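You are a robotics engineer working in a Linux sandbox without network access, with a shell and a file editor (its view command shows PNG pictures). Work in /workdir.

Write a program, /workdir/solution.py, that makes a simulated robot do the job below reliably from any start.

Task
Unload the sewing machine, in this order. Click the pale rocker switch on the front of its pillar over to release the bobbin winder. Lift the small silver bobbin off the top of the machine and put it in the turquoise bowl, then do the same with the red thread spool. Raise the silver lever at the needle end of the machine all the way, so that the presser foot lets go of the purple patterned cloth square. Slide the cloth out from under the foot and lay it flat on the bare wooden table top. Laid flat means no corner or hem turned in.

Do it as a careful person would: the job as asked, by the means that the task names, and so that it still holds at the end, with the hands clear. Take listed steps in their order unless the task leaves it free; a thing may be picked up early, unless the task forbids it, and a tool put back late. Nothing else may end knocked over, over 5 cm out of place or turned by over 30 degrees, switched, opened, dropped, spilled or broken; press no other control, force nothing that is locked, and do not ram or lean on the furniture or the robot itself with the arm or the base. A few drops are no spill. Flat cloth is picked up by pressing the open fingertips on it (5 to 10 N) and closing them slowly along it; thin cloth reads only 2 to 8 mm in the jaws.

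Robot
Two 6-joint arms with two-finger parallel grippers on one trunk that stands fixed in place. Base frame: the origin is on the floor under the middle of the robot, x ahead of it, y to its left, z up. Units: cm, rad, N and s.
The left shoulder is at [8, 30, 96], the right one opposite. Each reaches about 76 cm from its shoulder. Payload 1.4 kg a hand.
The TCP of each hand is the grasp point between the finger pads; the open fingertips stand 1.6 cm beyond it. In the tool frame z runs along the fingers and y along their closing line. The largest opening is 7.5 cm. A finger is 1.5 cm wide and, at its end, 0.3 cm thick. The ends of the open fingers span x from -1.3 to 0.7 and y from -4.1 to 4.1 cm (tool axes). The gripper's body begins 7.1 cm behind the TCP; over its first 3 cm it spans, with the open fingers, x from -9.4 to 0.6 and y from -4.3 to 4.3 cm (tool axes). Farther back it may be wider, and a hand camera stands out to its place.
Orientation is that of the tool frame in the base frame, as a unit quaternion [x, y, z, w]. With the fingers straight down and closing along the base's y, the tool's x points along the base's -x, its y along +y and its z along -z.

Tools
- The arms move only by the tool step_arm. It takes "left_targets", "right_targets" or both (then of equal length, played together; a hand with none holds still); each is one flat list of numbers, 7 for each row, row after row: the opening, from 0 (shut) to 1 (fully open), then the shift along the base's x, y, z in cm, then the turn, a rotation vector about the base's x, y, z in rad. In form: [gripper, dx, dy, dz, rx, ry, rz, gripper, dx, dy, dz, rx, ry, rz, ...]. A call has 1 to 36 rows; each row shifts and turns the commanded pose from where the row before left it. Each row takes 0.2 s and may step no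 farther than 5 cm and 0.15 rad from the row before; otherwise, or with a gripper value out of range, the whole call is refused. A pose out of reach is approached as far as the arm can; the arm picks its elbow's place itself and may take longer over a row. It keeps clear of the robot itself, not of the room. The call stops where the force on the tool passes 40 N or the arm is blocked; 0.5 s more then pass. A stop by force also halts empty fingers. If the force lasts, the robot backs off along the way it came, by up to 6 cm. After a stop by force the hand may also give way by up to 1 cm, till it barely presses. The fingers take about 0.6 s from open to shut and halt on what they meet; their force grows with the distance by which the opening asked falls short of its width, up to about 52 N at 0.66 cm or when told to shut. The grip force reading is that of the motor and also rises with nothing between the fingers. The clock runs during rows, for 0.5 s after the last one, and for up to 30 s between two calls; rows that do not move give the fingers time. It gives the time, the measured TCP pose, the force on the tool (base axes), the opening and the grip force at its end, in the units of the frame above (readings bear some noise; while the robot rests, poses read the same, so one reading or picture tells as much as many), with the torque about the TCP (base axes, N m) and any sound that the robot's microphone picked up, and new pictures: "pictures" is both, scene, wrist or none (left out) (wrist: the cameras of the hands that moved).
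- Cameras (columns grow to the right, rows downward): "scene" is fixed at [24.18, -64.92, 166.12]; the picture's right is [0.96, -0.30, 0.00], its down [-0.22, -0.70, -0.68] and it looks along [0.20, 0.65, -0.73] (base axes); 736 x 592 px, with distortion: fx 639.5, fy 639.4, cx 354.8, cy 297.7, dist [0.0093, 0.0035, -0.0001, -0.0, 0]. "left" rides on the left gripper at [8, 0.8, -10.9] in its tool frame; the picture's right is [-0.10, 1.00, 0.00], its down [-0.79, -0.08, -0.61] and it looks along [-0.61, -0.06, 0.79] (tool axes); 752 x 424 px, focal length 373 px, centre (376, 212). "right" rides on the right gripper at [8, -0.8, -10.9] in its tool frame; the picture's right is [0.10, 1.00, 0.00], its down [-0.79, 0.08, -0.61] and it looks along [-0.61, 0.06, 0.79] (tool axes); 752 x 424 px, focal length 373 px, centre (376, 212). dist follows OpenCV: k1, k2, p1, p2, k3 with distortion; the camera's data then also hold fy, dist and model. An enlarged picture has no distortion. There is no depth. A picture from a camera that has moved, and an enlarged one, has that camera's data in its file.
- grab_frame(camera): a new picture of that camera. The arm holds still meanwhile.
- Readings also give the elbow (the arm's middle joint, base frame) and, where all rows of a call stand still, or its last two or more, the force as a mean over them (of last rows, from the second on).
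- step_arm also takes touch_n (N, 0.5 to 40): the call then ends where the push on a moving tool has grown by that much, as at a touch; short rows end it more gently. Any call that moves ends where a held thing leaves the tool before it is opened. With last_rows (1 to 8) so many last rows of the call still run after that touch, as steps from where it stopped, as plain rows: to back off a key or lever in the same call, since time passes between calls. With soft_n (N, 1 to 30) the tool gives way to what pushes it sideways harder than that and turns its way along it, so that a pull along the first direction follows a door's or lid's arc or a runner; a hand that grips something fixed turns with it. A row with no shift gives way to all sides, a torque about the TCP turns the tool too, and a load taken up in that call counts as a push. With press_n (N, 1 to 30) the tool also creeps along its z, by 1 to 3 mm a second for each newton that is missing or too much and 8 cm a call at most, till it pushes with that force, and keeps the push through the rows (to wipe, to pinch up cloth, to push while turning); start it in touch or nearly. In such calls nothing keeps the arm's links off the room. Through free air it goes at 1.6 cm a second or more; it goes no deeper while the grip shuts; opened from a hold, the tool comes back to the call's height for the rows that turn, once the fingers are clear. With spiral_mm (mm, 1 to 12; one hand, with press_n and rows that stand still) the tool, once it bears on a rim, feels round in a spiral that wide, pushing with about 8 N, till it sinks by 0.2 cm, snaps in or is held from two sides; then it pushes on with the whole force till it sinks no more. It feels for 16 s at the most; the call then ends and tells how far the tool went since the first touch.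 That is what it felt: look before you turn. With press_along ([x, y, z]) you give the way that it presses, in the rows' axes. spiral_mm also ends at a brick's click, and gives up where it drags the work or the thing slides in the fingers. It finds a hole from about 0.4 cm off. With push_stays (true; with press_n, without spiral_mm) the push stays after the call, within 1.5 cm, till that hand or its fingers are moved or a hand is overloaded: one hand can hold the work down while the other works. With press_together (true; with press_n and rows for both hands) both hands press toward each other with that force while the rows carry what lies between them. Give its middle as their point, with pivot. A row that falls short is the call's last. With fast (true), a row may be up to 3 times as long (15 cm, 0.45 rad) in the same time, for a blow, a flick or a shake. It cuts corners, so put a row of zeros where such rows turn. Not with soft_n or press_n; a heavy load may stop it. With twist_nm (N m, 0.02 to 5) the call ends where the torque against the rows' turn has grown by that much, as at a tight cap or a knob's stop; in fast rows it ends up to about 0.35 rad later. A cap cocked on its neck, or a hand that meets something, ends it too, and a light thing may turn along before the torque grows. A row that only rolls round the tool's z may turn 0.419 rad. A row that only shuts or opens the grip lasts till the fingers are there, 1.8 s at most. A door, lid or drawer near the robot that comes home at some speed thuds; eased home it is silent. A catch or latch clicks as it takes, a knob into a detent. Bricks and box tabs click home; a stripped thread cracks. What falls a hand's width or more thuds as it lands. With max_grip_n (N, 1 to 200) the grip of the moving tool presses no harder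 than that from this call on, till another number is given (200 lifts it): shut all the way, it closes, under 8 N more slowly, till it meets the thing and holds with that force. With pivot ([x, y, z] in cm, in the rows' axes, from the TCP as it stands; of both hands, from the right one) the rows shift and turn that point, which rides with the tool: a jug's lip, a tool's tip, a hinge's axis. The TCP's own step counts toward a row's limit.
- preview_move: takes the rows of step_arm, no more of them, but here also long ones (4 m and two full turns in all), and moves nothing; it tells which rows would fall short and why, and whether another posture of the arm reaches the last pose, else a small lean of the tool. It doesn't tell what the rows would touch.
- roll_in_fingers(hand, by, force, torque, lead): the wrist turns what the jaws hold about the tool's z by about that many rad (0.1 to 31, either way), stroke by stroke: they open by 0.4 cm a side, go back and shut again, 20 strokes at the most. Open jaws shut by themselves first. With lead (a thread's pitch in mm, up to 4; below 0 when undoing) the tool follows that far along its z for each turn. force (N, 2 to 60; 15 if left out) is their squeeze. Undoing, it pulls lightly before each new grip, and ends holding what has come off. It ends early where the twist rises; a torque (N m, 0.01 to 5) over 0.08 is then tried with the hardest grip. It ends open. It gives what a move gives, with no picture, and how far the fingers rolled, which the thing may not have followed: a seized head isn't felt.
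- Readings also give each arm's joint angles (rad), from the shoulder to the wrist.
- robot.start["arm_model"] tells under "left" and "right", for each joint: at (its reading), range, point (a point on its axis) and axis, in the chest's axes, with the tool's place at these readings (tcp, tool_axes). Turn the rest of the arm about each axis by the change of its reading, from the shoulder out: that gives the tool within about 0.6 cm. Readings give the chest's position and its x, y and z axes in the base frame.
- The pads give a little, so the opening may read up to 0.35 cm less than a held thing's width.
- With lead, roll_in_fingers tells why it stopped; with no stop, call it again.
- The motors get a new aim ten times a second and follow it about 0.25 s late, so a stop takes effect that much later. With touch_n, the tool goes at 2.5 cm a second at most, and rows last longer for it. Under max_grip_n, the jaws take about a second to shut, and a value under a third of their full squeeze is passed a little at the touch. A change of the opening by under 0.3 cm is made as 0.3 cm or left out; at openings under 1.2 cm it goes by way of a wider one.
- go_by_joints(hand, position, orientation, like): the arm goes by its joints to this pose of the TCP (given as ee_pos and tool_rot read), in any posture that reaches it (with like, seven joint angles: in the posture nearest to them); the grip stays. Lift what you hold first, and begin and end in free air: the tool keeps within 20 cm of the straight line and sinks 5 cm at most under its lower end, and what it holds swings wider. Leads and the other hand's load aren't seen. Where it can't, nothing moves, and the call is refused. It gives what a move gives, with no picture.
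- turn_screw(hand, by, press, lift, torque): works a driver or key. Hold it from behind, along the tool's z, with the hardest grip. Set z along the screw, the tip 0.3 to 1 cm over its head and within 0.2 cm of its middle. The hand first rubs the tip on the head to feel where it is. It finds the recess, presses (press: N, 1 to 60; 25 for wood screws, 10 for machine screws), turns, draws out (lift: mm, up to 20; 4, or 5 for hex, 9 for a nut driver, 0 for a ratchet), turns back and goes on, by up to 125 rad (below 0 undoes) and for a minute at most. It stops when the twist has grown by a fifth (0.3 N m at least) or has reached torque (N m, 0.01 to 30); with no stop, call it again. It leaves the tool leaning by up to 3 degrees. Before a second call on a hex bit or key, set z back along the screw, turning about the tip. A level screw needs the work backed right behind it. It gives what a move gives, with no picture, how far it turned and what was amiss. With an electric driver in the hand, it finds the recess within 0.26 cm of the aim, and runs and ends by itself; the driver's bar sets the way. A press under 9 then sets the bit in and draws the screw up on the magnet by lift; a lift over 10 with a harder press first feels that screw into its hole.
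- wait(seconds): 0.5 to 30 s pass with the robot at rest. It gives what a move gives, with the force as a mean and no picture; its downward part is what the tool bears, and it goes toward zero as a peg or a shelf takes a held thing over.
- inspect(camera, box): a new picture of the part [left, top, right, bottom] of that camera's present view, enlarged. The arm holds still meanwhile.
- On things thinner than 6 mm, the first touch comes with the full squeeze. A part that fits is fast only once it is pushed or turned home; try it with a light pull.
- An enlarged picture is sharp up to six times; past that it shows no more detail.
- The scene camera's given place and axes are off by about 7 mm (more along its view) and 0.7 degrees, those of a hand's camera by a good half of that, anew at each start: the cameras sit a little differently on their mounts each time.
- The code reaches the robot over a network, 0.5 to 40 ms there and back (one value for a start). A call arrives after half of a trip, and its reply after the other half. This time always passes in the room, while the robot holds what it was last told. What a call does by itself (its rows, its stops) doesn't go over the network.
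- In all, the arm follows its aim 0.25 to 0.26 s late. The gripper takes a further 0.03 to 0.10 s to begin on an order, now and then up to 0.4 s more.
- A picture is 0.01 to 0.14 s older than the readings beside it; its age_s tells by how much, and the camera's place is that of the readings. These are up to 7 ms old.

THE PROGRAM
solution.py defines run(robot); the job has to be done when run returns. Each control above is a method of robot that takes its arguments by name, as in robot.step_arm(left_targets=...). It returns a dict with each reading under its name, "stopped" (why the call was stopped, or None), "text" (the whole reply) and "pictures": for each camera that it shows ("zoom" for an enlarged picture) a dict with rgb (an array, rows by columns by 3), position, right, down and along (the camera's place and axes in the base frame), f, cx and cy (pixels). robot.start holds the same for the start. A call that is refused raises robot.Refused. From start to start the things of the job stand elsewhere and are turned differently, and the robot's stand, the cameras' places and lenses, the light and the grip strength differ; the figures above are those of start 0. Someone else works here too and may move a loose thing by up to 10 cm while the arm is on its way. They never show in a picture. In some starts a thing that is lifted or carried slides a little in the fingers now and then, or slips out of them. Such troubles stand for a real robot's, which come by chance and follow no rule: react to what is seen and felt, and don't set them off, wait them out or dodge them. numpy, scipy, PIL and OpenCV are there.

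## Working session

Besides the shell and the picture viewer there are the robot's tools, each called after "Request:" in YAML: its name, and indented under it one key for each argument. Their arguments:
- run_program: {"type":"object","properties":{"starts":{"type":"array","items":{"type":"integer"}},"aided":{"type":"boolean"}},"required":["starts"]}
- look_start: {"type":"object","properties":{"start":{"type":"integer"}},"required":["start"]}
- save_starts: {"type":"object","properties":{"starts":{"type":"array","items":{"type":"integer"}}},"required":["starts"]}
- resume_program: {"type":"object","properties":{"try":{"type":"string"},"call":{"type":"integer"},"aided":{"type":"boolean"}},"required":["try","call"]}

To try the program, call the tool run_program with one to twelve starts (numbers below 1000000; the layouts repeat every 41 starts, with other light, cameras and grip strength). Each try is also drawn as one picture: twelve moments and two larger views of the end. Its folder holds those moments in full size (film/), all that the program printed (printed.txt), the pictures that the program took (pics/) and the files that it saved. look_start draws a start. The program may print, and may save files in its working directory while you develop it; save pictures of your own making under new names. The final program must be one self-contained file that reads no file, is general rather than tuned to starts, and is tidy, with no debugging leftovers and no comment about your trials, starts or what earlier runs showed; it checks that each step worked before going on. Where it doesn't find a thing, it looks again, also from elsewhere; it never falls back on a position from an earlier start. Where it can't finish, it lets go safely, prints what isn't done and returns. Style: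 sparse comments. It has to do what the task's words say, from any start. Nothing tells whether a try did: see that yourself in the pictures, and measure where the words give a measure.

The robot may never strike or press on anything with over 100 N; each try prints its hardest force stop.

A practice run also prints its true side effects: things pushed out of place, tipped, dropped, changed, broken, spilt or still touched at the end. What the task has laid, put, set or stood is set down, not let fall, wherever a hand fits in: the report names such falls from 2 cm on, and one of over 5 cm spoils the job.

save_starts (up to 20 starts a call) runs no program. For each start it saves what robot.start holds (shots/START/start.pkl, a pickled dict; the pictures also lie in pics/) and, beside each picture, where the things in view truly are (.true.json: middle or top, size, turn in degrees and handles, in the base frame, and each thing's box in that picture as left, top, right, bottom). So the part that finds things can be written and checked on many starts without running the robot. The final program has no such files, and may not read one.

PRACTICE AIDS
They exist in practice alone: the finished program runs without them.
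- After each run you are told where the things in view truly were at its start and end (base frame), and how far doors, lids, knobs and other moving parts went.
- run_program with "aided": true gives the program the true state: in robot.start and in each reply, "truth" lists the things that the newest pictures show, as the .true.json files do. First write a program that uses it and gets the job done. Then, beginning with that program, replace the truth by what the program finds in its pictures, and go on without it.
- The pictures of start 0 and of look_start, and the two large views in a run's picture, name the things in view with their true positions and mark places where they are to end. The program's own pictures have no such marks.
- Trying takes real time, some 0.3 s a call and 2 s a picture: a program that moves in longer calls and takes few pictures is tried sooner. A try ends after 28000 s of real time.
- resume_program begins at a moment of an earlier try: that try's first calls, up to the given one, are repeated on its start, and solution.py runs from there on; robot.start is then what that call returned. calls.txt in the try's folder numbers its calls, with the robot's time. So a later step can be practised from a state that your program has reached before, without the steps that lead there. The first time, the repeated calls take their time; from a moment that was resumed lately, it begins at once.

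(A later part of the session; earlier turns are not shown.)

Request:
run_program:
  starts: [4]
  aided: true

```text
start 4: the program ran to its end; ended at 66 s after 66 calls; force stops 0; side effects: none; picture: runs/016_start4/film.png
truly, at the start (base frame, cm): bobbin winder clutch middle [62.8, -15.0, 95.0], turned to 16.0 degrees (shut 0.0, open 16.0); bobbin middle [66.8, -13.1, 101.2], turned -135.0 degrees; turquoise bowl middle [49.3, -24.8, 78.5], turned -119.0 degrees; red thread spool middle [61.5, -7.8, 102.4], turned -135.0 degrees; unsewn pot holder middle [48.2, 3.2, 81.8], its own corners [[38.8, 3.6, 81.9], [47.7, -5.6, 81.8], [57.2, 2.8, 81.8], [48.4, 12.0, 81.8]], 100% lying open; mending table top [33.2, 21.9, 76.0], turned -45.0 degrees; iron heat dial middle [37.8, 35.7, 83.9], turned to 0.0 degrees (shut 0.0, open 270.0); iron middle [36.8, 36.8, 83.6], turned -45.0 degrees; blue thread spool middle [63.6, -35.4, 78.2], turned -135.0 degrees; stitch length knob middle [62.4, -15.4, 89.0], turned to 0.0 degrees (shut 0.0, open 180.0); iron cord middle [25.3, 59.9, 80.9]; presser foot middle [49.2, 5.4, 83.7], slid to 1.2 (shut 0.0, open 1.2); thread tension knob middle [45.7, 2.6, 94.5], turned to 0.0 degrees (shut 0.0, open 240.0); sewing machine middle [58.0, -4.2, 88.7], turned -45.0 degrees; sewing machine flywheel middle [70.4, -16.6, 96.5], turned to -0.0 degrees (shut 0.0, open 360.0); thread drawer middle [62.5, -23.8, 62.8], slid to 0.0 (shut 0.0, open 32.8)
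truly, at the end (base frame, cm): bobbin winder clutch middle [62.8, -15.0, 95.1], turned to 0.0 degrees (shut 0.0, open 16.0); bobbin middle [66.8, -13.1, 101.2], turned -149.0 degrees; turquoise bowl middle [49.3, -24.8, 78.5], turned -119.0 degrees; red thread spool middle [61.5, -7.8, 102.4], turned -135.0 degrees; unsewn pot holder middle [48.2, 3.2, 81.8], its own corners [[38.8, 3.6, 81.9], [47.7, -5.6, 81.8], [57.2, 2.8, 81.8], [48.4, 12.0, 81.8]], 100% lying open; mending table top [33.2, 21.9, 76.0], turned -45.0 degrees; sewing machine flywheel middle [70.4, -16.6, 96.5], turned to -0.0 degrees (shut 0.0, open 360.0); stitch length knob middle [62.4, -15.4, 89.0], turned to 0.0 degrees (shut 0.0, open 180.0); sewing machine crank middle [74.9, -21.2, 91.2], turned to -0.0 degrees (shut 0.0, open 360.0); iron heat dial middle [37.8, 35.7, 83.9], turned to 0.0 degrees (shut 0.0, open 270.0); thread tension knob middle [45.7, 2.6, 94.5], turned to 0.0 degrees (shut 0.0, open 240.0); sewing machine middle [58.0, -4.2, 88.7], turned -45.0 degrees; iron middle [36.8, 36.8, 83.6], turned -45.0 degrees; iron plug middle [27.4, 67.0, 99.0], turned -45.0 degrees; presser foot middle [49.2, 5.4, 83.7], slid to 1.2 (shut 0.0, open 1.2); blue thread spool middle [63.6, -35.4, 78.2], turned -135.0 degrees
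truly, parts that move: bobbin winder clutch turns from 0 (shut) to 16 (open) degrees: 16 at the start, -0 to 16 on the way, 0 at the end; iron heat dial turns from 0 (shut) to 270 (open) degrees: 0 at the start, 0 to 0 on the way, 0 at the end; stitch length knob turns from 0 (shut) to 180 (open) degrees: 0 at the start, 0 to 0 on the way, 0 at the end; presser foot slides from 0 (shut) to 12 (open) mm: 12 at the start, 12 to 12 on the way, 12 at the end; thread tension knob turns from 0 (shut) to 240 (open) degrees: 0 at the start, 0 to 0 on the way, 0 at the end; sewing machine flywheel turns from 0 (shut) to 360 (open) degrees: -0 at the start, -0 to -0 on the way, -0 at the end; thread drawer slides from 0 (shut) to 328 (open) mm: 0 at the start, 0 to 0 on the way, 0 at the end; sewing machine crank turns from 0 (shut) to 360 (open) degrees: -0 at the start, -0 to -0 on the way, -0 at the end
```

```bash
cd /workdir; ls; ls src dev runs; wc -l src/*; grep -av "  err " runs/016_start4/dev.txt | head -150
```

```text
build.py
dev
pics
runs
shots
solution.py
src
start0
view
dev:
F.pkl
ba.pkl
ba.py
common.py
fing0.py
fit.pkl
fit2.pkl
fit3.pkl
head0.py
id1.py
id2.py
id3.py
id4.py
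id5.py
joint.py
kin.py
lib.py
model0.py
reach.py
sheet.py
t1.py
t2.py
t3.py
t3b.py
t3c.py
t4.py
t5.py
t6.py
v0.py
x1.py
x2.py

runs:
002_start1
005_start0
006_start30
007_start4
007_start8
008_start0
009_start0
010_start0
010_start4
011_start1
012_start1
013_start0
014_start0
015_start0
016_start4

src:
a_vision.py
b_hand.py
c_job.py
z_dev.py
  424 src/a_vision.py
  247 src/b_hand.py
   94 src/c_job.py
   91 src/z_dev.py
  856 total
t2.6 l 10 d [-3.61  3.97 17.46] 22  -> [ 27.05  33.98 106.17] pitch 70 w 7.49 g 0.0 F [ 1.7 -0.2  2.7] 
t6.1 r 15 d [-13.57 -19.87  15.73] 45  -> [ 25.93 -49.81 103.68] pitch 71 w 7.49 g 0.0 F [-0.1  1.  -2.1] 
machine [56.98 -3.8  76.  ] q 0.8940397350993378 bowl [  8.4  -20.67  -0.  ]
t8.5 r 3 d [0. 0. 0.] 0  -> [ 10.27 -54.56  27.7 ] pitch 71 w 7.49 g 0.0 F [-0.77  0.64 -2.1 ] 
t10.1 r 3 d [0. 0. 0.] 0  -> [ 10.37 -54.57  27.87] pitch 70 w 2.51 g 0.0 F [ 1.34  0.06 -0.5 ] 
  mount v3 q 0.58 [-0.03 -0.1   0.06] [0.07 0.   0.02]
t13.9 r 16 d [22.74 30.92 -5.12] 78  -> [  4.93 -17.03  22.72] pitch 36 w 0.0 g 42.1 F [-2.28 -3.52 -1.  ] 
  look v4 q 0.76 moved [-0.86 -0.47  0.87] drift [-0.86 -0.47  0.87] skew [-0.44 -2.05 -0.92] at [  4.07 -17.5   23.59]
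  TRUTH bobbin winder clutch [11.03 -4.24 19.  ] {'now': 16.0} 
  TRUTH turquoise bowl [  8.41 -20.72   2.5 ] {'tilt': 0} 
=== STATE ready time 13.9 2.6
t16.2 r 8 d [ 9.07  1.19 -3.73] 33  -> [  9.45 -10.1   19.97] pitch 0 w 0.0 g 42.3 F [-2.56 -2.53  1.5 ] 
  look v6 q 0.50 moved [-0.66 -0.2   0.19] drift [-1.52 -0.67  1.06] skew [-0.83 -2.26 -0.69] at [  8.79 -10.3   20.16]
t17.9 r 5 d [ 3.35  1.42 -0.44] 1  -> [10.4  -6.93 20.24] pitch -0 w 0.0 g 41.8 F [-2.21 -3.45  1.1 ] 
t19.0 r 3 d [-0.28 -0.3  -0.37] 1  -> [10.52 -7.04 20.22] pitch -0 w 0.0 g 41.7 F [-0.5  -0.21  2.1 ] 
t20.1 r 3 d [-0.08  0.29  0.09] 1  -> [10.35 -6.99 20.13] pitch -0 w 0.0 g 41.3 F [ 0.35 -0.07 -0.1 ] 
  look v7 q 0.54 moved [ 0.14 -0.12  0.02] drift [-1.38 -0.79  1.08] skew [-0.97 -2.1  -0.91] at [10.49 -7.12 20.15]
t22.0 r 6 d [ 1.29  0.81 -0.07] 1  -> [10.71 -5.96 20.05] pitch 0 w 0.0 g 41.9 F [-2.71 -4.37  2.4 ] 
t23.7 r 6 d [0.26 0.65 1.15] 2  -> [10.69 -5.68 20.29] pitch -0 w 0.0 g 42.3 F [-2.52 -7.55  0.2 ]  heard: click
   TEXT ['heard: click'] ['stopped', 'text', 'time', 'chest position', 'chest axes', 'heard', 'truth', 'pictures']
t25.4 r 6 d [-0.25 -0.65 -1.15] 2  -> [10.73 -5.74 20.22] pitch 0 w 0.0 g 41.6 F [-2.71 -4.51  1.7 ] 
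t26.7 r 4 d [-4.08 -2.62  0.65] 2  -> [  9.69 -10.19  19.74] pitch 0 w 0.0 g 41.8 F [ 1.44  3.67 -1.7 ] 
  look v8 q 0.59 moved [-0.13  0.03 -0.02] drift [-1.51 -0.76  1.07] skew [-1.23 -1.98 -0.95] at [  9.56 -10.17  19.73]
  TRUTH bobbin winder clutch [11.03 -4.24 19.1 ] {'now': 0.0} 
=== STATE rocker time 26.7 2.6
t28.5 r 5 d [2.84 2.21 8.2 ] 7  -> [10.13 -7.01 27.49] pitch 5 w 3.61 g 0.1 F [ 0.85  0.28 -2.1 ] 
  look v10 q 0.40 moved [ 0.19  0.03 -0.08] drift [-1.32 -0.73  0.98] skew [-1.1  -1.99 -1.02] at [10.32 -6.98 27.4 ]
t30.1 r 5 d [ 3.64  2.12 -1.3 ] 1  -> [11.31 -2.84 27.2 ] pitch 5 w 3.61 g 0.0 F [-2.43 -5.22 -0.8 ] 
  look v11 q 0.44 moved [-0.03 -0.05 -0.  ] drift [-1.35 -0.78  0.98] skew [-1.14 -1.87 -0.96] at [11.27 -2.89 27.2 ]
t31.6 r 4 d [ 2.68  1.3  -0.64] 0  -> [12.31 -0.23 26.85] pitch 5 w 3.61 g 0.1 F [-2.71 -4.65 -0.2 ] 
t32.8 r 3 d [-0.2  -0.1  -0.14] 1  -> [12.36 -0.31 26.71] pitch 6 w 3.61 g 0.1 F [-0.72 -1.83  0.5 ] 
  look v12 q 0.42 moved [ 0.04 -0.05 -0.13] drift [-1.32 -0.83  0.85] skew [-1.02 -2.01 -0.8 ] at [12.4  -0.36 26.58]
t34.1 r 3 d [-0.27 -0.05 -0.66] 2  -> [12.2 -0.5 25.8] pitch 7 w 3.61 g 0.0 F [ 1.    1.27 -0.2 ] 
t35.2 r 3 d [0.22 0.07 0.7 ] 2  -> [12.2  -0.4  25.93] pitch 7 w 3.61 g 0.1 F [ 0.28 -0.28 -0.4 ] 
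t36.3 r 3 d [0.04 0.02 0.08] 1  -> [12.27 -0.36 26.04] pitch 7 w 3.61 g 0.0 F [0.64 0.77 0.3 ] 
t37.4 r 3 d [-0.09 -0.04 -0.34] 1  -> [12.38 -0.44 25.91] pitch 7 w 3.61 g 0.0 F [-0.64  0.07 -0.7 ] 
  look v13 q 0.46 moved [ 0.01 -0.01  0.  ] drift [-1.31 -0.84  0.86] skew [-0.97 -2.06 -0.71] at [12.39 -0.46 25.92]
t38.7 r 3 d [ 0.28 -0.19 -0.94] 4  -> [12.25 -0.1  25.99] pitch 5 w 3.61 g 0.1 F [-1.27  0.57  1.8 ] 
t39.8 r 3 d [-0.02 -0.34  0.11] 1  -> [12.52 -0.31 25.72] pitch 5 w 3.61 g 0.0 F [-0.56  0.99  0.8 ] 
t41.0 r 3 d [0.04 0.42 0.69] 2  -> [12.34 -0.15 25.86] pitch 5 w 3.61 g 0.1 F [ 0.56 -0.57  0.2 ] 
  look v14 q 0.59 moved [-0.11 -0.01  0.03] drift [-1.42 -0.85  0.89] skew [-0.85 -2.28 -0.71] at [12.23 -0.16 25.89]
t42.2 r 3 d [ 0.08 -0.41 -0.14] 1  -> [12.51 -0.33 25.83] pitch 5 w 3.61 g 0.1 F [-1.28 -0.84  1.1 ] 
t43.3 r 3 d [-0.1   0.55  0.25] 1  -> [12.28 -0.17 25.83] pitch 5 w 3.61 g 0.1 F [ 0.41 -2.27  0.3 ] 
t44.4 r 3 d [ 0.16 -0.45 -0.02] 1  -> [12.54 -0.32 25.86] pitch 5 w 3.61 g 0.0 F [-1.28 -1.83  0.7 ] 
t45.6 r 3 d [-0.15  0.45  0.03] 1  -> [12.31 -0.13 26.05] pitch 5 w 3.61 g 0.0 F [-0.   -0.28  0.3 ] 
t46.7 r 3 d [-0.04 -0.44 -0.5 ] 1  -> [12.46 -0.31 25.85] pitch 5 w 3.61 g 0.0 F [0.92 0.91 1.1 ] 
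  look v15 q 0.61 moved [-0.08  0.05  0.01] drift [-1.5 -0.8  0.9] skew [-0.71 -2.5  -0.64] at [12.38 -0.26 25.86]
t48.7 r 3 d [0. 0. 0.] 0 {'max_grip_n': 15} -> [12.4  -0.32 25.67] pitch 5 w 2.7 g 16.4 F [0.01 1.56 0.1 ] 
  look v16 q 0.56 moved [ 0.02 -0.01 -0.  ] drift [-1.49 -0.81  0.89] skew [-0.71 -2.59 -0.64] at [12.42 -0.33 25.66]
=== STATE gripped time 48.7 2.6
t50.6 r 6 d [0.22 0.06 1.33] 2  -> [12.44 -0.33 25.71] pitch 5 w 2.7 g 17.0 F [-0.85  0.43 -1.5 ] 
  TRUTH bobbin [12.52 -0.07 25.2 ] {'tilt': 0} 
t52.4 r 6 d [0.18 0.05 1.34] 2  -> [12.4  -0.31 25.73] pitch 5 w 2.7 g 16.4 F [ 0.15  1.13 -2.2 ] 
  TRUTH bobbin [12.52 -0.07 25.2 ] {'tilt': 0} 
t54.2 r 6 d [0.14 0.04 1.35] 2  -> [12.43 -0.32 25.78] pitch 5 w 2.7 g 16.3 F [ 1.22  2.89 -1.5 ] 
  TRUTH bobbin [12.52 -0.07 25.2 ] {'tilt': 0} 
t56.0 r 6 d [0.1  0.03 1.35] 2  -> [12.4  -0.28 25.83] pitch 5 w 2.7 g 16.1 F [-0.29 -0.85 -4.  ] 
  TRUTH bobbin [12.52 -0.07 25.2 ] {'tilt': 0} 
t57.8 r 6 d [0.06 0.02 1.36] 2  -> [12.44 -0.28 25.87] pitch 5 w 2.7 g 16.5 F [-0.65 -2.19 -5.  ] 
  TRUTH bobbin [12.52 -0.07 25.2 ] {'tilt': 0} 
t59.5 r 6 d [0.02 0.01 1.37] 2  -> [12.46 -0.3  25.93] pitch 5 w 2.7 g 16.7 F [ 0.5   0.63 -4.2 ] 
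  TRUTH bobbin [12.52 -0.07 25.2 ] {'tilt': 0} 
t61.9 r 6 d [-0.09 -0.01  2.74] 4  -> [12.39 -0.31 25.67] pitch 5 w 2.7 g 16.1 F [ 0.21  0.35 -0.8 ] stopped in row 6 (right hand): the arm was blocked; the commanded pose is now the measured one
   TEXT ['stops so far: 1', 'stopped in row 6 (right hand): the arm was blocked; the commanded pose is now the measured one'] ['stopped', 'text', 'time', 'chest position', 'chest axes', 'stops so far', 'stopped in row 6 (right hand)', 'truth', 'pictures']
  TRUTH bobbin [12.52 -0.07 25.2 ] {'tilt': 0} 
t63.6 r 6 d [-0.23 -0.03  2.72] 4  -> [12.4  -0.38 25.79] pitch 4 w 2.7 g 16.4 F [ 6.07  9.65 -3.  ] 
  TRUTH bobbin [12.52 -0.07 25.2 ] {'tilt': 0} 
  look v25 q 0.60 moved [-0.    0.02 -0.11] drift [-1.49 -0.79  0.78] skew [-0.61 -2.56 -0.63] at [12.4  -0.35 25.68]
t65.4 r 5 d [-7.34 -3.53  3.9 ] 2  -> [10.33 -6.3  31.34] pitch 2 w 0.08 g 0.1 F [-2.2  -1.61 -1.1 ] stopped in row 3 (right hand): the held thing left the tool; the commanded pose is now the measured one
   TEXT ['stops so far: 1', 'stopped in row 3 (right hand): the held thing left the tool; the commanded pose is now the measured one'] ['stopped', 'text', 'time', 'chest position', 'chest axes', 'stops so far', 'stopped in row 3 (right hand)', 'truth', 'pictures']
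  look v26 q 0.73 moved [-0.18 -0.05  0.12] drift [-1.67 -0.84  0.9 ] skew [-0.77 -2.55 -0.51] at [10.16 -6.35 31.46]
  TRUTH bobbin winder clutch [11.03 -4.24 19.1 ] {'now': 0.0} 
  TRUTH bobbin [12.52 -0.07 25.2 ] {'tilt': 0} 
=== STATE bobbin time 65.4 2.6
```

```bash
cd /workdir; cat src/a_vision.py
```

```text
"""Unload the sewing machine: rocker, bobbin, spool, lever, cloth.

Places are kept in the machine's frame: the origin is on the table under its
middle, x runs from the needle to the hand wheel, y from front to back, z up.
The hands are guided by fitting the machine's outline in their own cameras.
"""
import cv2
import numpy as np
from scipy.spatial import ConvexHull
from scipy.spatial.transform import Rotation
import pickle  #DEV

inv, norm = np.linalg.inv, np.linalg.norm
X, Y, Z = np.eye(3)
RNG = np.random.default_rng(0)

TABLE_HEIGHT = 76.0
BED_TOP = 5.5
ROCKER = np.array([11.0, -4.0, 19.0])
ROCKER_TILT = 8.0
BOBBIN_CUP = np.array([12.5, 0.0, 25.0])
SPOOL_CUP = np.array([5.0, 0.0, 25.37])
LEVER = np.array([-16.3, 1.2, 16.0])
LEVER_DOWN = 50.0
FOOT = np.array([-13.0, 0.0, BED_TOP])
CLOTH_SIDE, CLOTH_THICK = 12.8, 0.7
BOWL_RADIUS, BOWL_HEIGHT, BOWL_FLOOR = 5.5, 5.1, 0.7


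class Unfinished(Exception):
    pass


# ---------------------------------------------------------------- geometry

def turn(vector):
    return Rotation.from_rotvec(vector).as_matrix()


def rotvec(matrix):
    return Rotation.from_matrix(matrix).as_rotvec()


def pose(axes, place):
    result = np.eye(4)
    result[:3, :3], result[:3, 3] = axes, place
    return result


def shift(vector):
    return pose(np.eye(3), vector)


def apply(frame, points):
    return np.asarray(points, float) @ frame[:3, :3].T + frame[:3, 3]


def nudge(frame, change, pivot):
    spin = turn(change[3:])
    return pose(spin, pivot + change[:3] - spin @ pivot) @ frame


def offset(frame, origin, pivot):
    change = frame @ inv(origin)
    return np.r_[apply(change, pivot) - pivot, rotvec(change[:3, :3])]


def spread(cm, degrees):
    return np.diag(np.r_[np.broadcast_to(cm, 3), np.radians(np.broadcast_to(degrees, 3))] ** 2)


def box(low, high, fillet=0.0):
    low, high = np.add(low, fillet), np.subtract(high, fillet)
    signs = np.array(np.meshgrid([-1, 1], [-1, 1], [-1, 1])).reshape(3, -1).T
    ways = (signs[1:] + 1) / 2
    ways /= norm(ways, axis=1)[:, None]
    return np.concatenate([np.where(s > 0, high, low) + fillet * s * (ways if fillet else ways[:1]) for s in signs])


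def lathe(origin, axis, rings, count=24):
    side = np.cross(axis, Y if abs(axis[1]) < 0.9 else X)
    side /= norm(side)
    angle = np.arange(count)[:, None] * 2 * np.pi / count
    circle = np.cos(angle) * side + np.sin(angle) * np.cross(axis, side)
    return np.concatenate([np.add(origin, along * axis) + radius * circle for along, radius in rings])


class Part:
    """A convex solid of one stuff."""

    def __init__(self, stuff, points):
        self.stuff, self.points = stuff, np.asarray(points, float)
        hull = ConvexHull(self.points)
        faces = hull.equations
        self.planes = np.unique(faces.round(4), axis=0)
        face, corner = np.nonzero(hull.neighbors > np.arange(len(faces))[:, None])
        other = hull.neighbors[face, corner]
        bent = np.abs(faces[face] - faces[other]).max(1) > 1e-4
        face, corner, other = face[bent], corner[bent], other[bent]
        self.ends = np.c_[hull.simplices[face, (corner + 1) % 3], hull.simplices[face, (corner + 2) % 3]]
        self.sides = faces[face], faces[other]

    def distance(self, points):
        return (points @ self.planes[:, :3].T + self.planes[:, 3]).max(1)

    def hit(self, eye, rays):
        rate = rays @ self.planes[:, :3].T
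        run = -(self.planes @ np.r_[eye, 1]) / np.where(np.abs(rate) < 1e-9, 1e-9, rate)
        near = np.where(rate < 0, run, -np.inf).max(1)
        far = np.where(rate >= 0, run, np.inf).min(1)
        return np.where((near < far) & (near > 0), near, np.inf)

    def outline(self, eye, spacing):
        """Points on the silhouette as seen from eye, with their outward normals."""
        front, back = (side @ np.r_[eye, 1] > 0 for side in self.sides)
        a, b = self.points[self.ends[front != back].T]
        normal = np.cross(a - eye, b - eye)
        span = norm(normal, axis=1)
        normal *= (np.sign(((a - self.points.mean(0)) * normal).sum(1)) / span)[:, None]
        angle = np.arctan2(span, ((a - eye) * (b - eye)).sum(1))
        run = np.r_[0, np.cumsum(angle)]
        at = np.arange(spacing / 2, run[-1], spacing)
        i = np.searchsorted(run, at) - 1
        return a[i] + (b[i] - a[i]) * ((at - run[i]) / angle[i])[:, None], normal[i]


# ------------------------------------------------------------------ shapes

def machine_body():
    def ring(x, z, radius):
        return lathe([x, 0, z], X, [(0, radius)])
    return [
        Part('wood', box([-21, -10.5, 0.05], [21, 10.5, 4.48], 0.8)),
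        Part('enamel', box([-18.42, -8.45, 4.48], [18.42, 8.45, BED_TOP], 0.25)),
        Part('enamel', lathe([11, 0, 0], Z, [(5.4, 4.45), (9.4, 3.1)])),
        Part('enamel', lathe([11, 0, 0], Z, [(9.4, 3.24), (20.5, 3.45)])),
        Part('enamel', np.r_[ring(-12, 20.48, 2.7), ring(0, 20.91, 2.47)]),
        Part('enamel', np.r_[ring(0, 20.91, 2.47), ring(15.0, 20.52, 3.28)]),
        Part('enamel', box([-15.6, -2.46, 12.55], [-11.3, 2.46, 23.96], 1.0)),
        Part('chrome', lathe(SPOOL_CUP, Z, [(-1.6, 1.97), (0, 1.97)])),
        Part('chrome', lathe(BOBBIN_CUP, Z, [(-0.9, 1.43), (0, 1.43)])),
        Part('plain', lathe([17.5, 0, 20.45], X, [(-0.75, 5.7), (-0.35, 6.2), (0.35, 6.2), (0.75, 5.7)], 32)),
        Part('plain', box([-14.7, -5.4, 17.3], [-12.3, -2.5, 19.7])),
        Part('plain', box([9.8, -6.3, 11.8], [12.2, -3.4, 14.2])),
        Part('plain', lathe([0, 0, 14.5], X, [(21, 1.1), (28, 1.1)], 8)),
        Part('plain', box(FOOT + [-0.8, -1.6, 0.7], FOOT + [0.8, 1.6, 7.0])),
    ]


def rocker_shape(tilt):
    return [Part('white', box([-0.9, -0.62, -1.4], [0.9, 0.18, 1.4], 0.2) @ turn(X * np.radians(tilt)).T + ROCKER)]


def lever_axis(angle):
    return -X * np.cos(np.radians(angle)) - Z * np.sin(np.radians(angle))


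def lever_shape(angle):
    return [Part('chrome', lathe(LEVER, lever_axis(angle), [(0, 0.39), (4.1, 0.39)], 12))]


def spool_shape():
    return [Part('red', lathe(SPOOL_CUP, Z, [(-0.8, 1.35), (2.8, 1.35)])),
            Part('cream', lathe(SPOOL_CUP, Z, [(2.8, 1.48), (3.16, 1.48)]))]


def bobbin_shape():
    return [Part('chrome', lathe(BOBBIN_CUP, Z, [(0.63, 1.01), (0.8, 1.01)]))]


def bowl_shape(place):
    rings = [(0, 2.6), (1.3, 3.8), (3.0, 4.85), (4.8, BOWL_RADIUS), (BOWL_HEIGHT, BOWL_RADIUS - 0.05)]
    return [Part('turquoise', lathe(place, Z, rings, 32))]


def finger_shapes(width):
    """Both fingers in the tool frame."""
    kink = [(0.75, -0.05, -1.28), (0.75, 0.6, -1.28), (-2.39, -0.05, -1.28), (-2.39, 0.05, -1.28)]
    tip = [(0.66, -0.05, 1.35), (0.66, 0.22, 1.35), (-0.33, -0.05, 1.35), (-1.34, -0.05, 0.37)]
    root = [(0.82, -0.05, -5.22), (0.82, 2.17, -5.22), (0.58, 2.34, -6.14), (0.58, -0.05, -6.14),
            (-4.83, -0.05, -5.22), (-4.83, 0.45, -5.22)]
    return [Part('finger', (np.array(kink + end) + Y * width / 2) * [1, side, 1])
            for side in (-1, 1) for end in (tip, root)]


# ------------------------------------------------------------------ seeing

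# How a stuff differs from what lies behind it, in lightness, blueness and redness.
ANY = (0, 0, 0)
CONTRAST = {
    'enamel': {'room': (-0.5, 2.5, 0), 'wood': (0, 1.6, 0), 'white': (-2, 0, 0), 'chrome': (-1, 1.5, 0)},
    'wood': {'room': (1.5, -1.5, 0)},
    'white': {'enamel': (2, 0, 0)},
    'red': {'room': (0, 0, 1.8), 'enamel': (0, 0, 1.8), 'chrome': (0, 0, 1.8), 'cream': (0, 0, 1.8)},
    'cream': {'room': (0.5, -3, 0), 'red': (0, 0, -1.8), 'enamel': (1.5, 0, 0)},
    'chrome': {'room': ANY, 'enamel': ANY, 'wood': ANY, 'red': (0, 0, -1.5)},
    'turquoise': {'room': (0, 0, -1.2), 'wood': (0, 0, -1.2), 'enamel': (0, 0, -1.5)},
    'finger': {'room': (-2, 0, 0)},
    'plain': {},
}


def colours(rgb):
    """Lightness, blueness and redness; shade and exposure leave the last two alone."""
    log = np.log(rgb + 6.0)
    return np.stack([log.mean(-1), log[..., 2] - log[..., 0], log[..., 0] - log[..., 1]], -1)


class View:
    """A picture, with the camera's pose as given (base frame) and as fitted (frame)."""

    def __init__(self, picture):
        rgb = picture['rgb']
        self.f, self.centre = float(picture['f']), np.array([picture['cx'], picture['cy']]) - 0.5
        if picture.get('dist') is not None:
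            ideal = np.array([[self.f, 0, self.centre[0]], [0, self.f, self.centre[1]], [0, 0, 1]])
            real = ideal.copy()
            real[1, 1] = picture.get('fy', self.f)
            rgb = cv2.undistort(rgb, real, np.array(picture['dist'], float), None, ideal)
        axes = np.c_[picture['right'], picture['down'], picture['along']]
        self.given = pose(turn(rotvec(axes)), picture['position'])
        self.frame = self.given
        self.rgb = cv2.GaussianBlur(rgb.astype(np.float32), (0, 0), 0.8)
        self.size = np.array(rgb.shape[1::-1])
        self.free = np.ones(rgb.shape[:2], np.uint8)
        self.raw = rgb  #DEV

    def project(self, points, frame=None):
        frame = self.frame if frame is None else frame
        local = (np.asarray(points, float) - frame[:3, 3]) @ frame[:3, :3]
        return self.centre + self.f * local[..., :2] / np.maximum(local[..., 2:], 1e-3)

    def rays(self, pixels):
        flat = (np.atleast_2d(pixels) - self.centre) / self.f
        return np.c_[flat, np.ones(len(flat))] @ self.frame[:3, :3].T

    def on_level(self, pixels, height):
        rays, eye = self.rays(pixels), self.frame[:3, 3]
        return eye + rays * (height - eye[2]) / np.minimum(rays[:, 2:], -1e-3)

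    def pick(self, image, pixels):
        index = np.clip(pixels, 0, self.size - 1).round().astype(int)
        return image[index[..., 1], index[..., 0]]

    def usable(self, pixels, margin=3):
        inside = ((pixels > margin) & (pixels < self.size - 1 - margin)).all(-1)
        return inside & (self.pick(self.free, pixels) > 0)

    def cover(self, solids, frame=None, grow=4):
        mask = np.zeros_like(self.free)
        for points in solids:
            pixels = np.clip(self.project(points, frame), -5000, 5000).astype(np.int32)
            cv2.fillConvexPoly(mask, cv2.convexHull(pixels), 1)
        return cv2.dilate(mask, np.ones((2 * grow + 1,) * 2, np.uint8)) > 0

    def purple(self):
        tone = colours(self.rgb)
        return tone[..., 2] + tone[..., 1] / 2

    def blobs(self, mask, join=3, least=20):
        mask = cv2.morphologyEx((mask & (self.free > 0)).astype(np.uint8), cv2.MORPH_CLOSE,
                                cv2.getStructuringElement(cv2.MORPH_ELLIPSE, (join, join)))
        count, labels, stats, _ = cv2.connectedComponentsWithStats(mask)
        order = sorted(range(1, count), key=lambda i: -stats[i, 4])[:12]
        return [np.argwhere(labels == i)[:, ::-1].astype(float) for i in order if stats[i, 4] >= least]


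class Edges:
    """The visible outline of some parts, and what the picture shows across it."""

    def __init__(self, view, frame, parts, others=(), step=5):
        self.view, self.frame, eye = view, frame, frame[:3, 3]
        found = [part.outline(eye, step / view.f) for part in parts]
        points, normals = (np.concatenate(column) for column in zip(*found))
        owner = np.repeat(np.arange(len(parts)), [len(f[0]) for f in found])
        keep = ((points - eye) @ frame[:3, 2] > 2) & view.usable(view.project(points, frame))
        points, normals, owner = points[keep], normals[keep], owner[keep]
        solids, count = list(parts) + list(others), len(points)
        far = norm(points - eye, axis=1)
        aside = normals * (1.5 * far / view.f)[:, None]
        depth = np.array([solid.hit(eye, np.r_[points - aside, points + aside] - eye) for solid in solids])
        first = np.where(np.isfinite(depth.min(0)), depth.argmin(0), -1)
        stuffs = [solid.stuff for solid in solids] + ['room']
        contrast = [CONTRAST[stuffs[i]].get(stuffs[j]) for i, j in zip(owner, first[count:])]
        keep = (first[:count] == owner) & (depth.min(0)[count:] > 1 - 0.6 / far)
        keep &= np.array([c is not None for c in contrast], bool)
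        self.points = points[keep]
        self.contrast = np.array([c for c, k in zip(contrast, keep) if k], np.float32).reshape(-1, 3)
        across = normals[keep] @ frame[:3, :2]
        self.across = across / norm(across, axis=1)[:, None]
        self.pixels = view.project(self.points, frame)

    def __len__(self):
        return len(self.points)

    def evidence(self, reach):
        steps = np.arange(-reach - 2, reach + 3)[:, None]
        line = self.pixels[:, None] + steps * self.across[:, None]
        along = (self.across[:, ::-1] * [1, -1])[:, None]
        profile = np.mean([cv2.remap(self.view.rgb, (line + k * along).astype(np.float32), None, cv2.INTER_LINEAR,
                                     borderMode=cv2.BORDER_REPLICATE) for k in (-2, 0, 2)], 0)
        tone = colours(profile)
        change = tone[:, :-4] - tone[:, 4:]
        strength = (change * self.contrast[:, None]).sum(-1)
        unsigned = ~self.contrast.any(1)
        strength[unsigned] = 0.7 * norm(change[unsigned], axis=-1)
        return np.tanh(np.maximum(strength, 0)) * self.view.usable(line[:, 2:-2], 1), profile

    def match(self, reach):
        """How far off the true edge lies at each point, and how strong it is."""
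        strength, profile = self.evidence(reach)
        steps, rows = np.arange(-reach, reach + 1), np.arange(len(self))
        best = (strength * np.exp(-0.6 * (steps / reach) ** 2)).argmax(1)
        piece = profile[rows[:, None], np.clip(best[:, None] + np.arange(-1, 6), 0, profile.shape[1] - 1)]
        slope = (np.diff(piece, axis=1) * (piece[:, -1] - piece[:, 0])[:, None]).sum(-1)
        slope = np.maximum(slope, 0) ** 2 + 1e-6
        return steps[best] + slope @ np.arange(-2.5, 3) / slope.sum(1), strength[rows, best]

    def jacobian(self, pivot):
        axes = self.frame[:3, :3]
        local = (self.points - self.frame[:3, 3]) @ axes
        depthwise = -(self.across * local[:, :2]).sum(1) / local[:, 2]
        gain = self.view.f / local[:, 2:] * np.c_[self.across, depthwise] @ axes.T
        return -np.c_[gain, np.cross(self.points - pivot, gain)]

    def support(self, reach=3):
        if len(self) < 8:
            return 0.0
        miss, strength = self.match(reach)
        return float(np.mean((np.abs(miss) < 0.6 * reach) & (strength > 0.3)))


def rough_fit(edges, prior, pivot):
    """The best of many camera poses drawn from the prior."""
    root = np.linalg.cholesky(prior)
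    gain = edges.jacobian(pivot) @ root
    reach = int(np.clip(3 * np.percentile(norm(gain, axis=1), 80), 6, 90))
    strength = edges.evidence(reach)[0].astype(np.float32)
    rows, best = np.arange(len(edges)), np.zeros((1, 6))
    for scale, count in ((1.0, 6000), (0.3, 3000), (0.12, 2000), (0.05, 1000)):
        blur = max(1.0, scale * reach / 18)
        wide = cv2.GaussianBlur(cv2.dilate(strength, np.ones((1, 2 * int(blur / 2) + 1))), (0, 1), blur)
        wide = np.pad(wide - 0.5 * wide.mean(1, keepdims=True), ((0, 0), (1, 1)))
        tries = np.r_[best, best[RNG.integers(len(best), size=count)] + scale * RNG.standard_normal((count, 6))]
        index = np.clip((tries @ gain.T).round().astype(int) + reach + 1, 0, 2 * reach + 2)
        score = wide[rows, index].mean(1) - 0.003 * (tries ** 2).sum(1)
        best = tries[np.argsort(-score)[:max(6, int(40 * scale))]]
    return nudge(edges.frame, root @ best[0], pivot)


def fit(shots, guess, prior, pivot, others=()):
    """The camera pose that lays the parts of (view, parts) shots on their edges, the share on them, and its spread."""
    def outlines(frame, step=5):
        found = [Edges(view, frame, parts, others, step) for view, parts in shots]
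        return [edges for edges in found if len(edges) >= 8]

    frame, weight_of_prior = guess, inv(prior)
    for edges in outlines(guess, 7)[:1]:
        frame = rough_fit(edges, prior, pivot)
    for reach in (10, 6, 4, 3):
        found = outlines(frame)
        if not found:
            return guess, 0.0, prior
        miss, strength = np.concatenate([edges.match(reach) for edges in found], 1)
        gain = np.concatenate([edges.jacobian(pivot) for edges in found])
        pull, change, noise = weight_of_prior @ offset(frame, guess, pivot), np.zeros(6), reach / 3
        for _ in range(6):
            weight = strength ** 2 / (1 + ((miss - gain @ change) / noise) ** 2) ** 2 / (8 * noise ** 2)
            doubt = inv(gain.T @ (gain * weight[:, None]) + weight_of_prior)
            change = doubt @ (gain.T @ (weight * miss) - pull)
        frame = nudge(frame, change, pivot)
    return frame, float(np.mean((np.abs(miss - gain @ change) < 1.5) & (strength > 0.3))), doubt


def machine_candidates(view):
    """Likely poses of the machine in the base frame, from where its colours lie."""
    tone = colours(cv2.GaussianBlur(view.rgb, (0, 0), 2))
    blue = tone[..., 1] - np.percentile(tone[..., 1], 60)
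    dark = tone[..., 0] < np.percentile(tone[..., 0], 85)
    maps = {'enamel': np.clip(blue / 0.3, -1, 1) * dark, 'wood': np.clip(-blue - 0.3, -1, 1),
            'cloth': 1.5 * np.clip(cv2.GaussianBlur(view.purple(), (0, 0), 3) / 0.3 - 0.5, 0, 1)}
    marks = {
        'enamel': [(x, 0, 20.5) for x in range(-13, 14, 3)] + [(11, 0, z) for z in (8, 11, 14, 17)]
        + [(x, y, BED_TOP) for x in (-2, 3, 16) for y in (-6, 6)] + [(-13.5, 0, 15)],
        'wood': [(x, y, 3.5) for x in range(-18, 19, 6) for y in (-9.8, 9.8)]
        + [(x, y, 3.5) for x in (-20, 20) for y in (-5, 0, 5)],
        'cloth': [FOOT + (x, y, 0.5) for x in (-3, 1, 5) for y in (-6, -2, 2)] + [SPOOL_CUP + Z * 1.4] * 2}
    places = np.array(np.meshgrid(np.arange(20, 100, 2), np.arange(-70, 70, 2), [TABLE_HEIGHT])).reshape(3, -1).T
    found = []
    for yaw in np.radians(np.arange(0, 360, 5)):
        score = 0
        for name, points in marks.items():
            pixels = view.project(places[:, None] + np.array(points) @ turn(Z * yaw).T, view.given)
            score = score + (view.pick(maps[name], pixels) * view.usable(pixels)).mean(1)
        found.append((score.max(), pose(turn(Z * yaw), places[score.argmax()])))
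    return [frame for _, frame in sorted(found, key=lambda item: -item[0])[:4]]


def find_machine(view, parts):
    """The machine's pose in the base frame, or None; also sets the view's frame."""
    prior = spread([2, 2, 1], [0.8, 0.8, 4])
    fits = [fit([(view, parts)], inv(frame) @ view.given, prior, Z * 10) for frame in machine_candidates(view)]
    frame, support, _ = max(fits, key=lambda item: item[1])
    view.support = support  #DEV
    if support < 0.5 or len(Edges(view, frame, parts)) < 60:
        return None
    view.frame, seen = frame, view.given @ inv(frame)
    return pose(turn(Z * np.arctan2(seen[1, 0], seen[0, 0])), np.r_[seen[:2, 3], TABLE_HEIGHT])


def find_bowl(view, machine):
    """The middle of the bowl's foot, or None."""
    found = []
    for pixels in view.blobs(colours(view.rgb)[..., 2] < -0.6, 5, 150)[:4]:
        points = view.on_level(pixels, 0.7 * BOWL_HEIGHT)
        place = np.r_[np.median(points[:, :2], 0), 0]
        if norm(place) > 60 or not 1.2 < points[:, :2].std(0).max() < 8:
            continue
        parts = bowl_shape(place)
        frame, support, _ = fit([(view, parts)], view.frame, spread([2, 2, 0.1], 0.2), place, machine)
        seen = len(Edges(view, frame, parts, machine)) * 5 / view.f * norm(place - frame[:3, 3])
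        if support > 0.6 and seen > 12:
            found.append((support * seen, apply(view.frame @ inv(frame), place) * [1, 1, 0]))
    return max(found, key=lambda item: item[0])[1] if found else None
```

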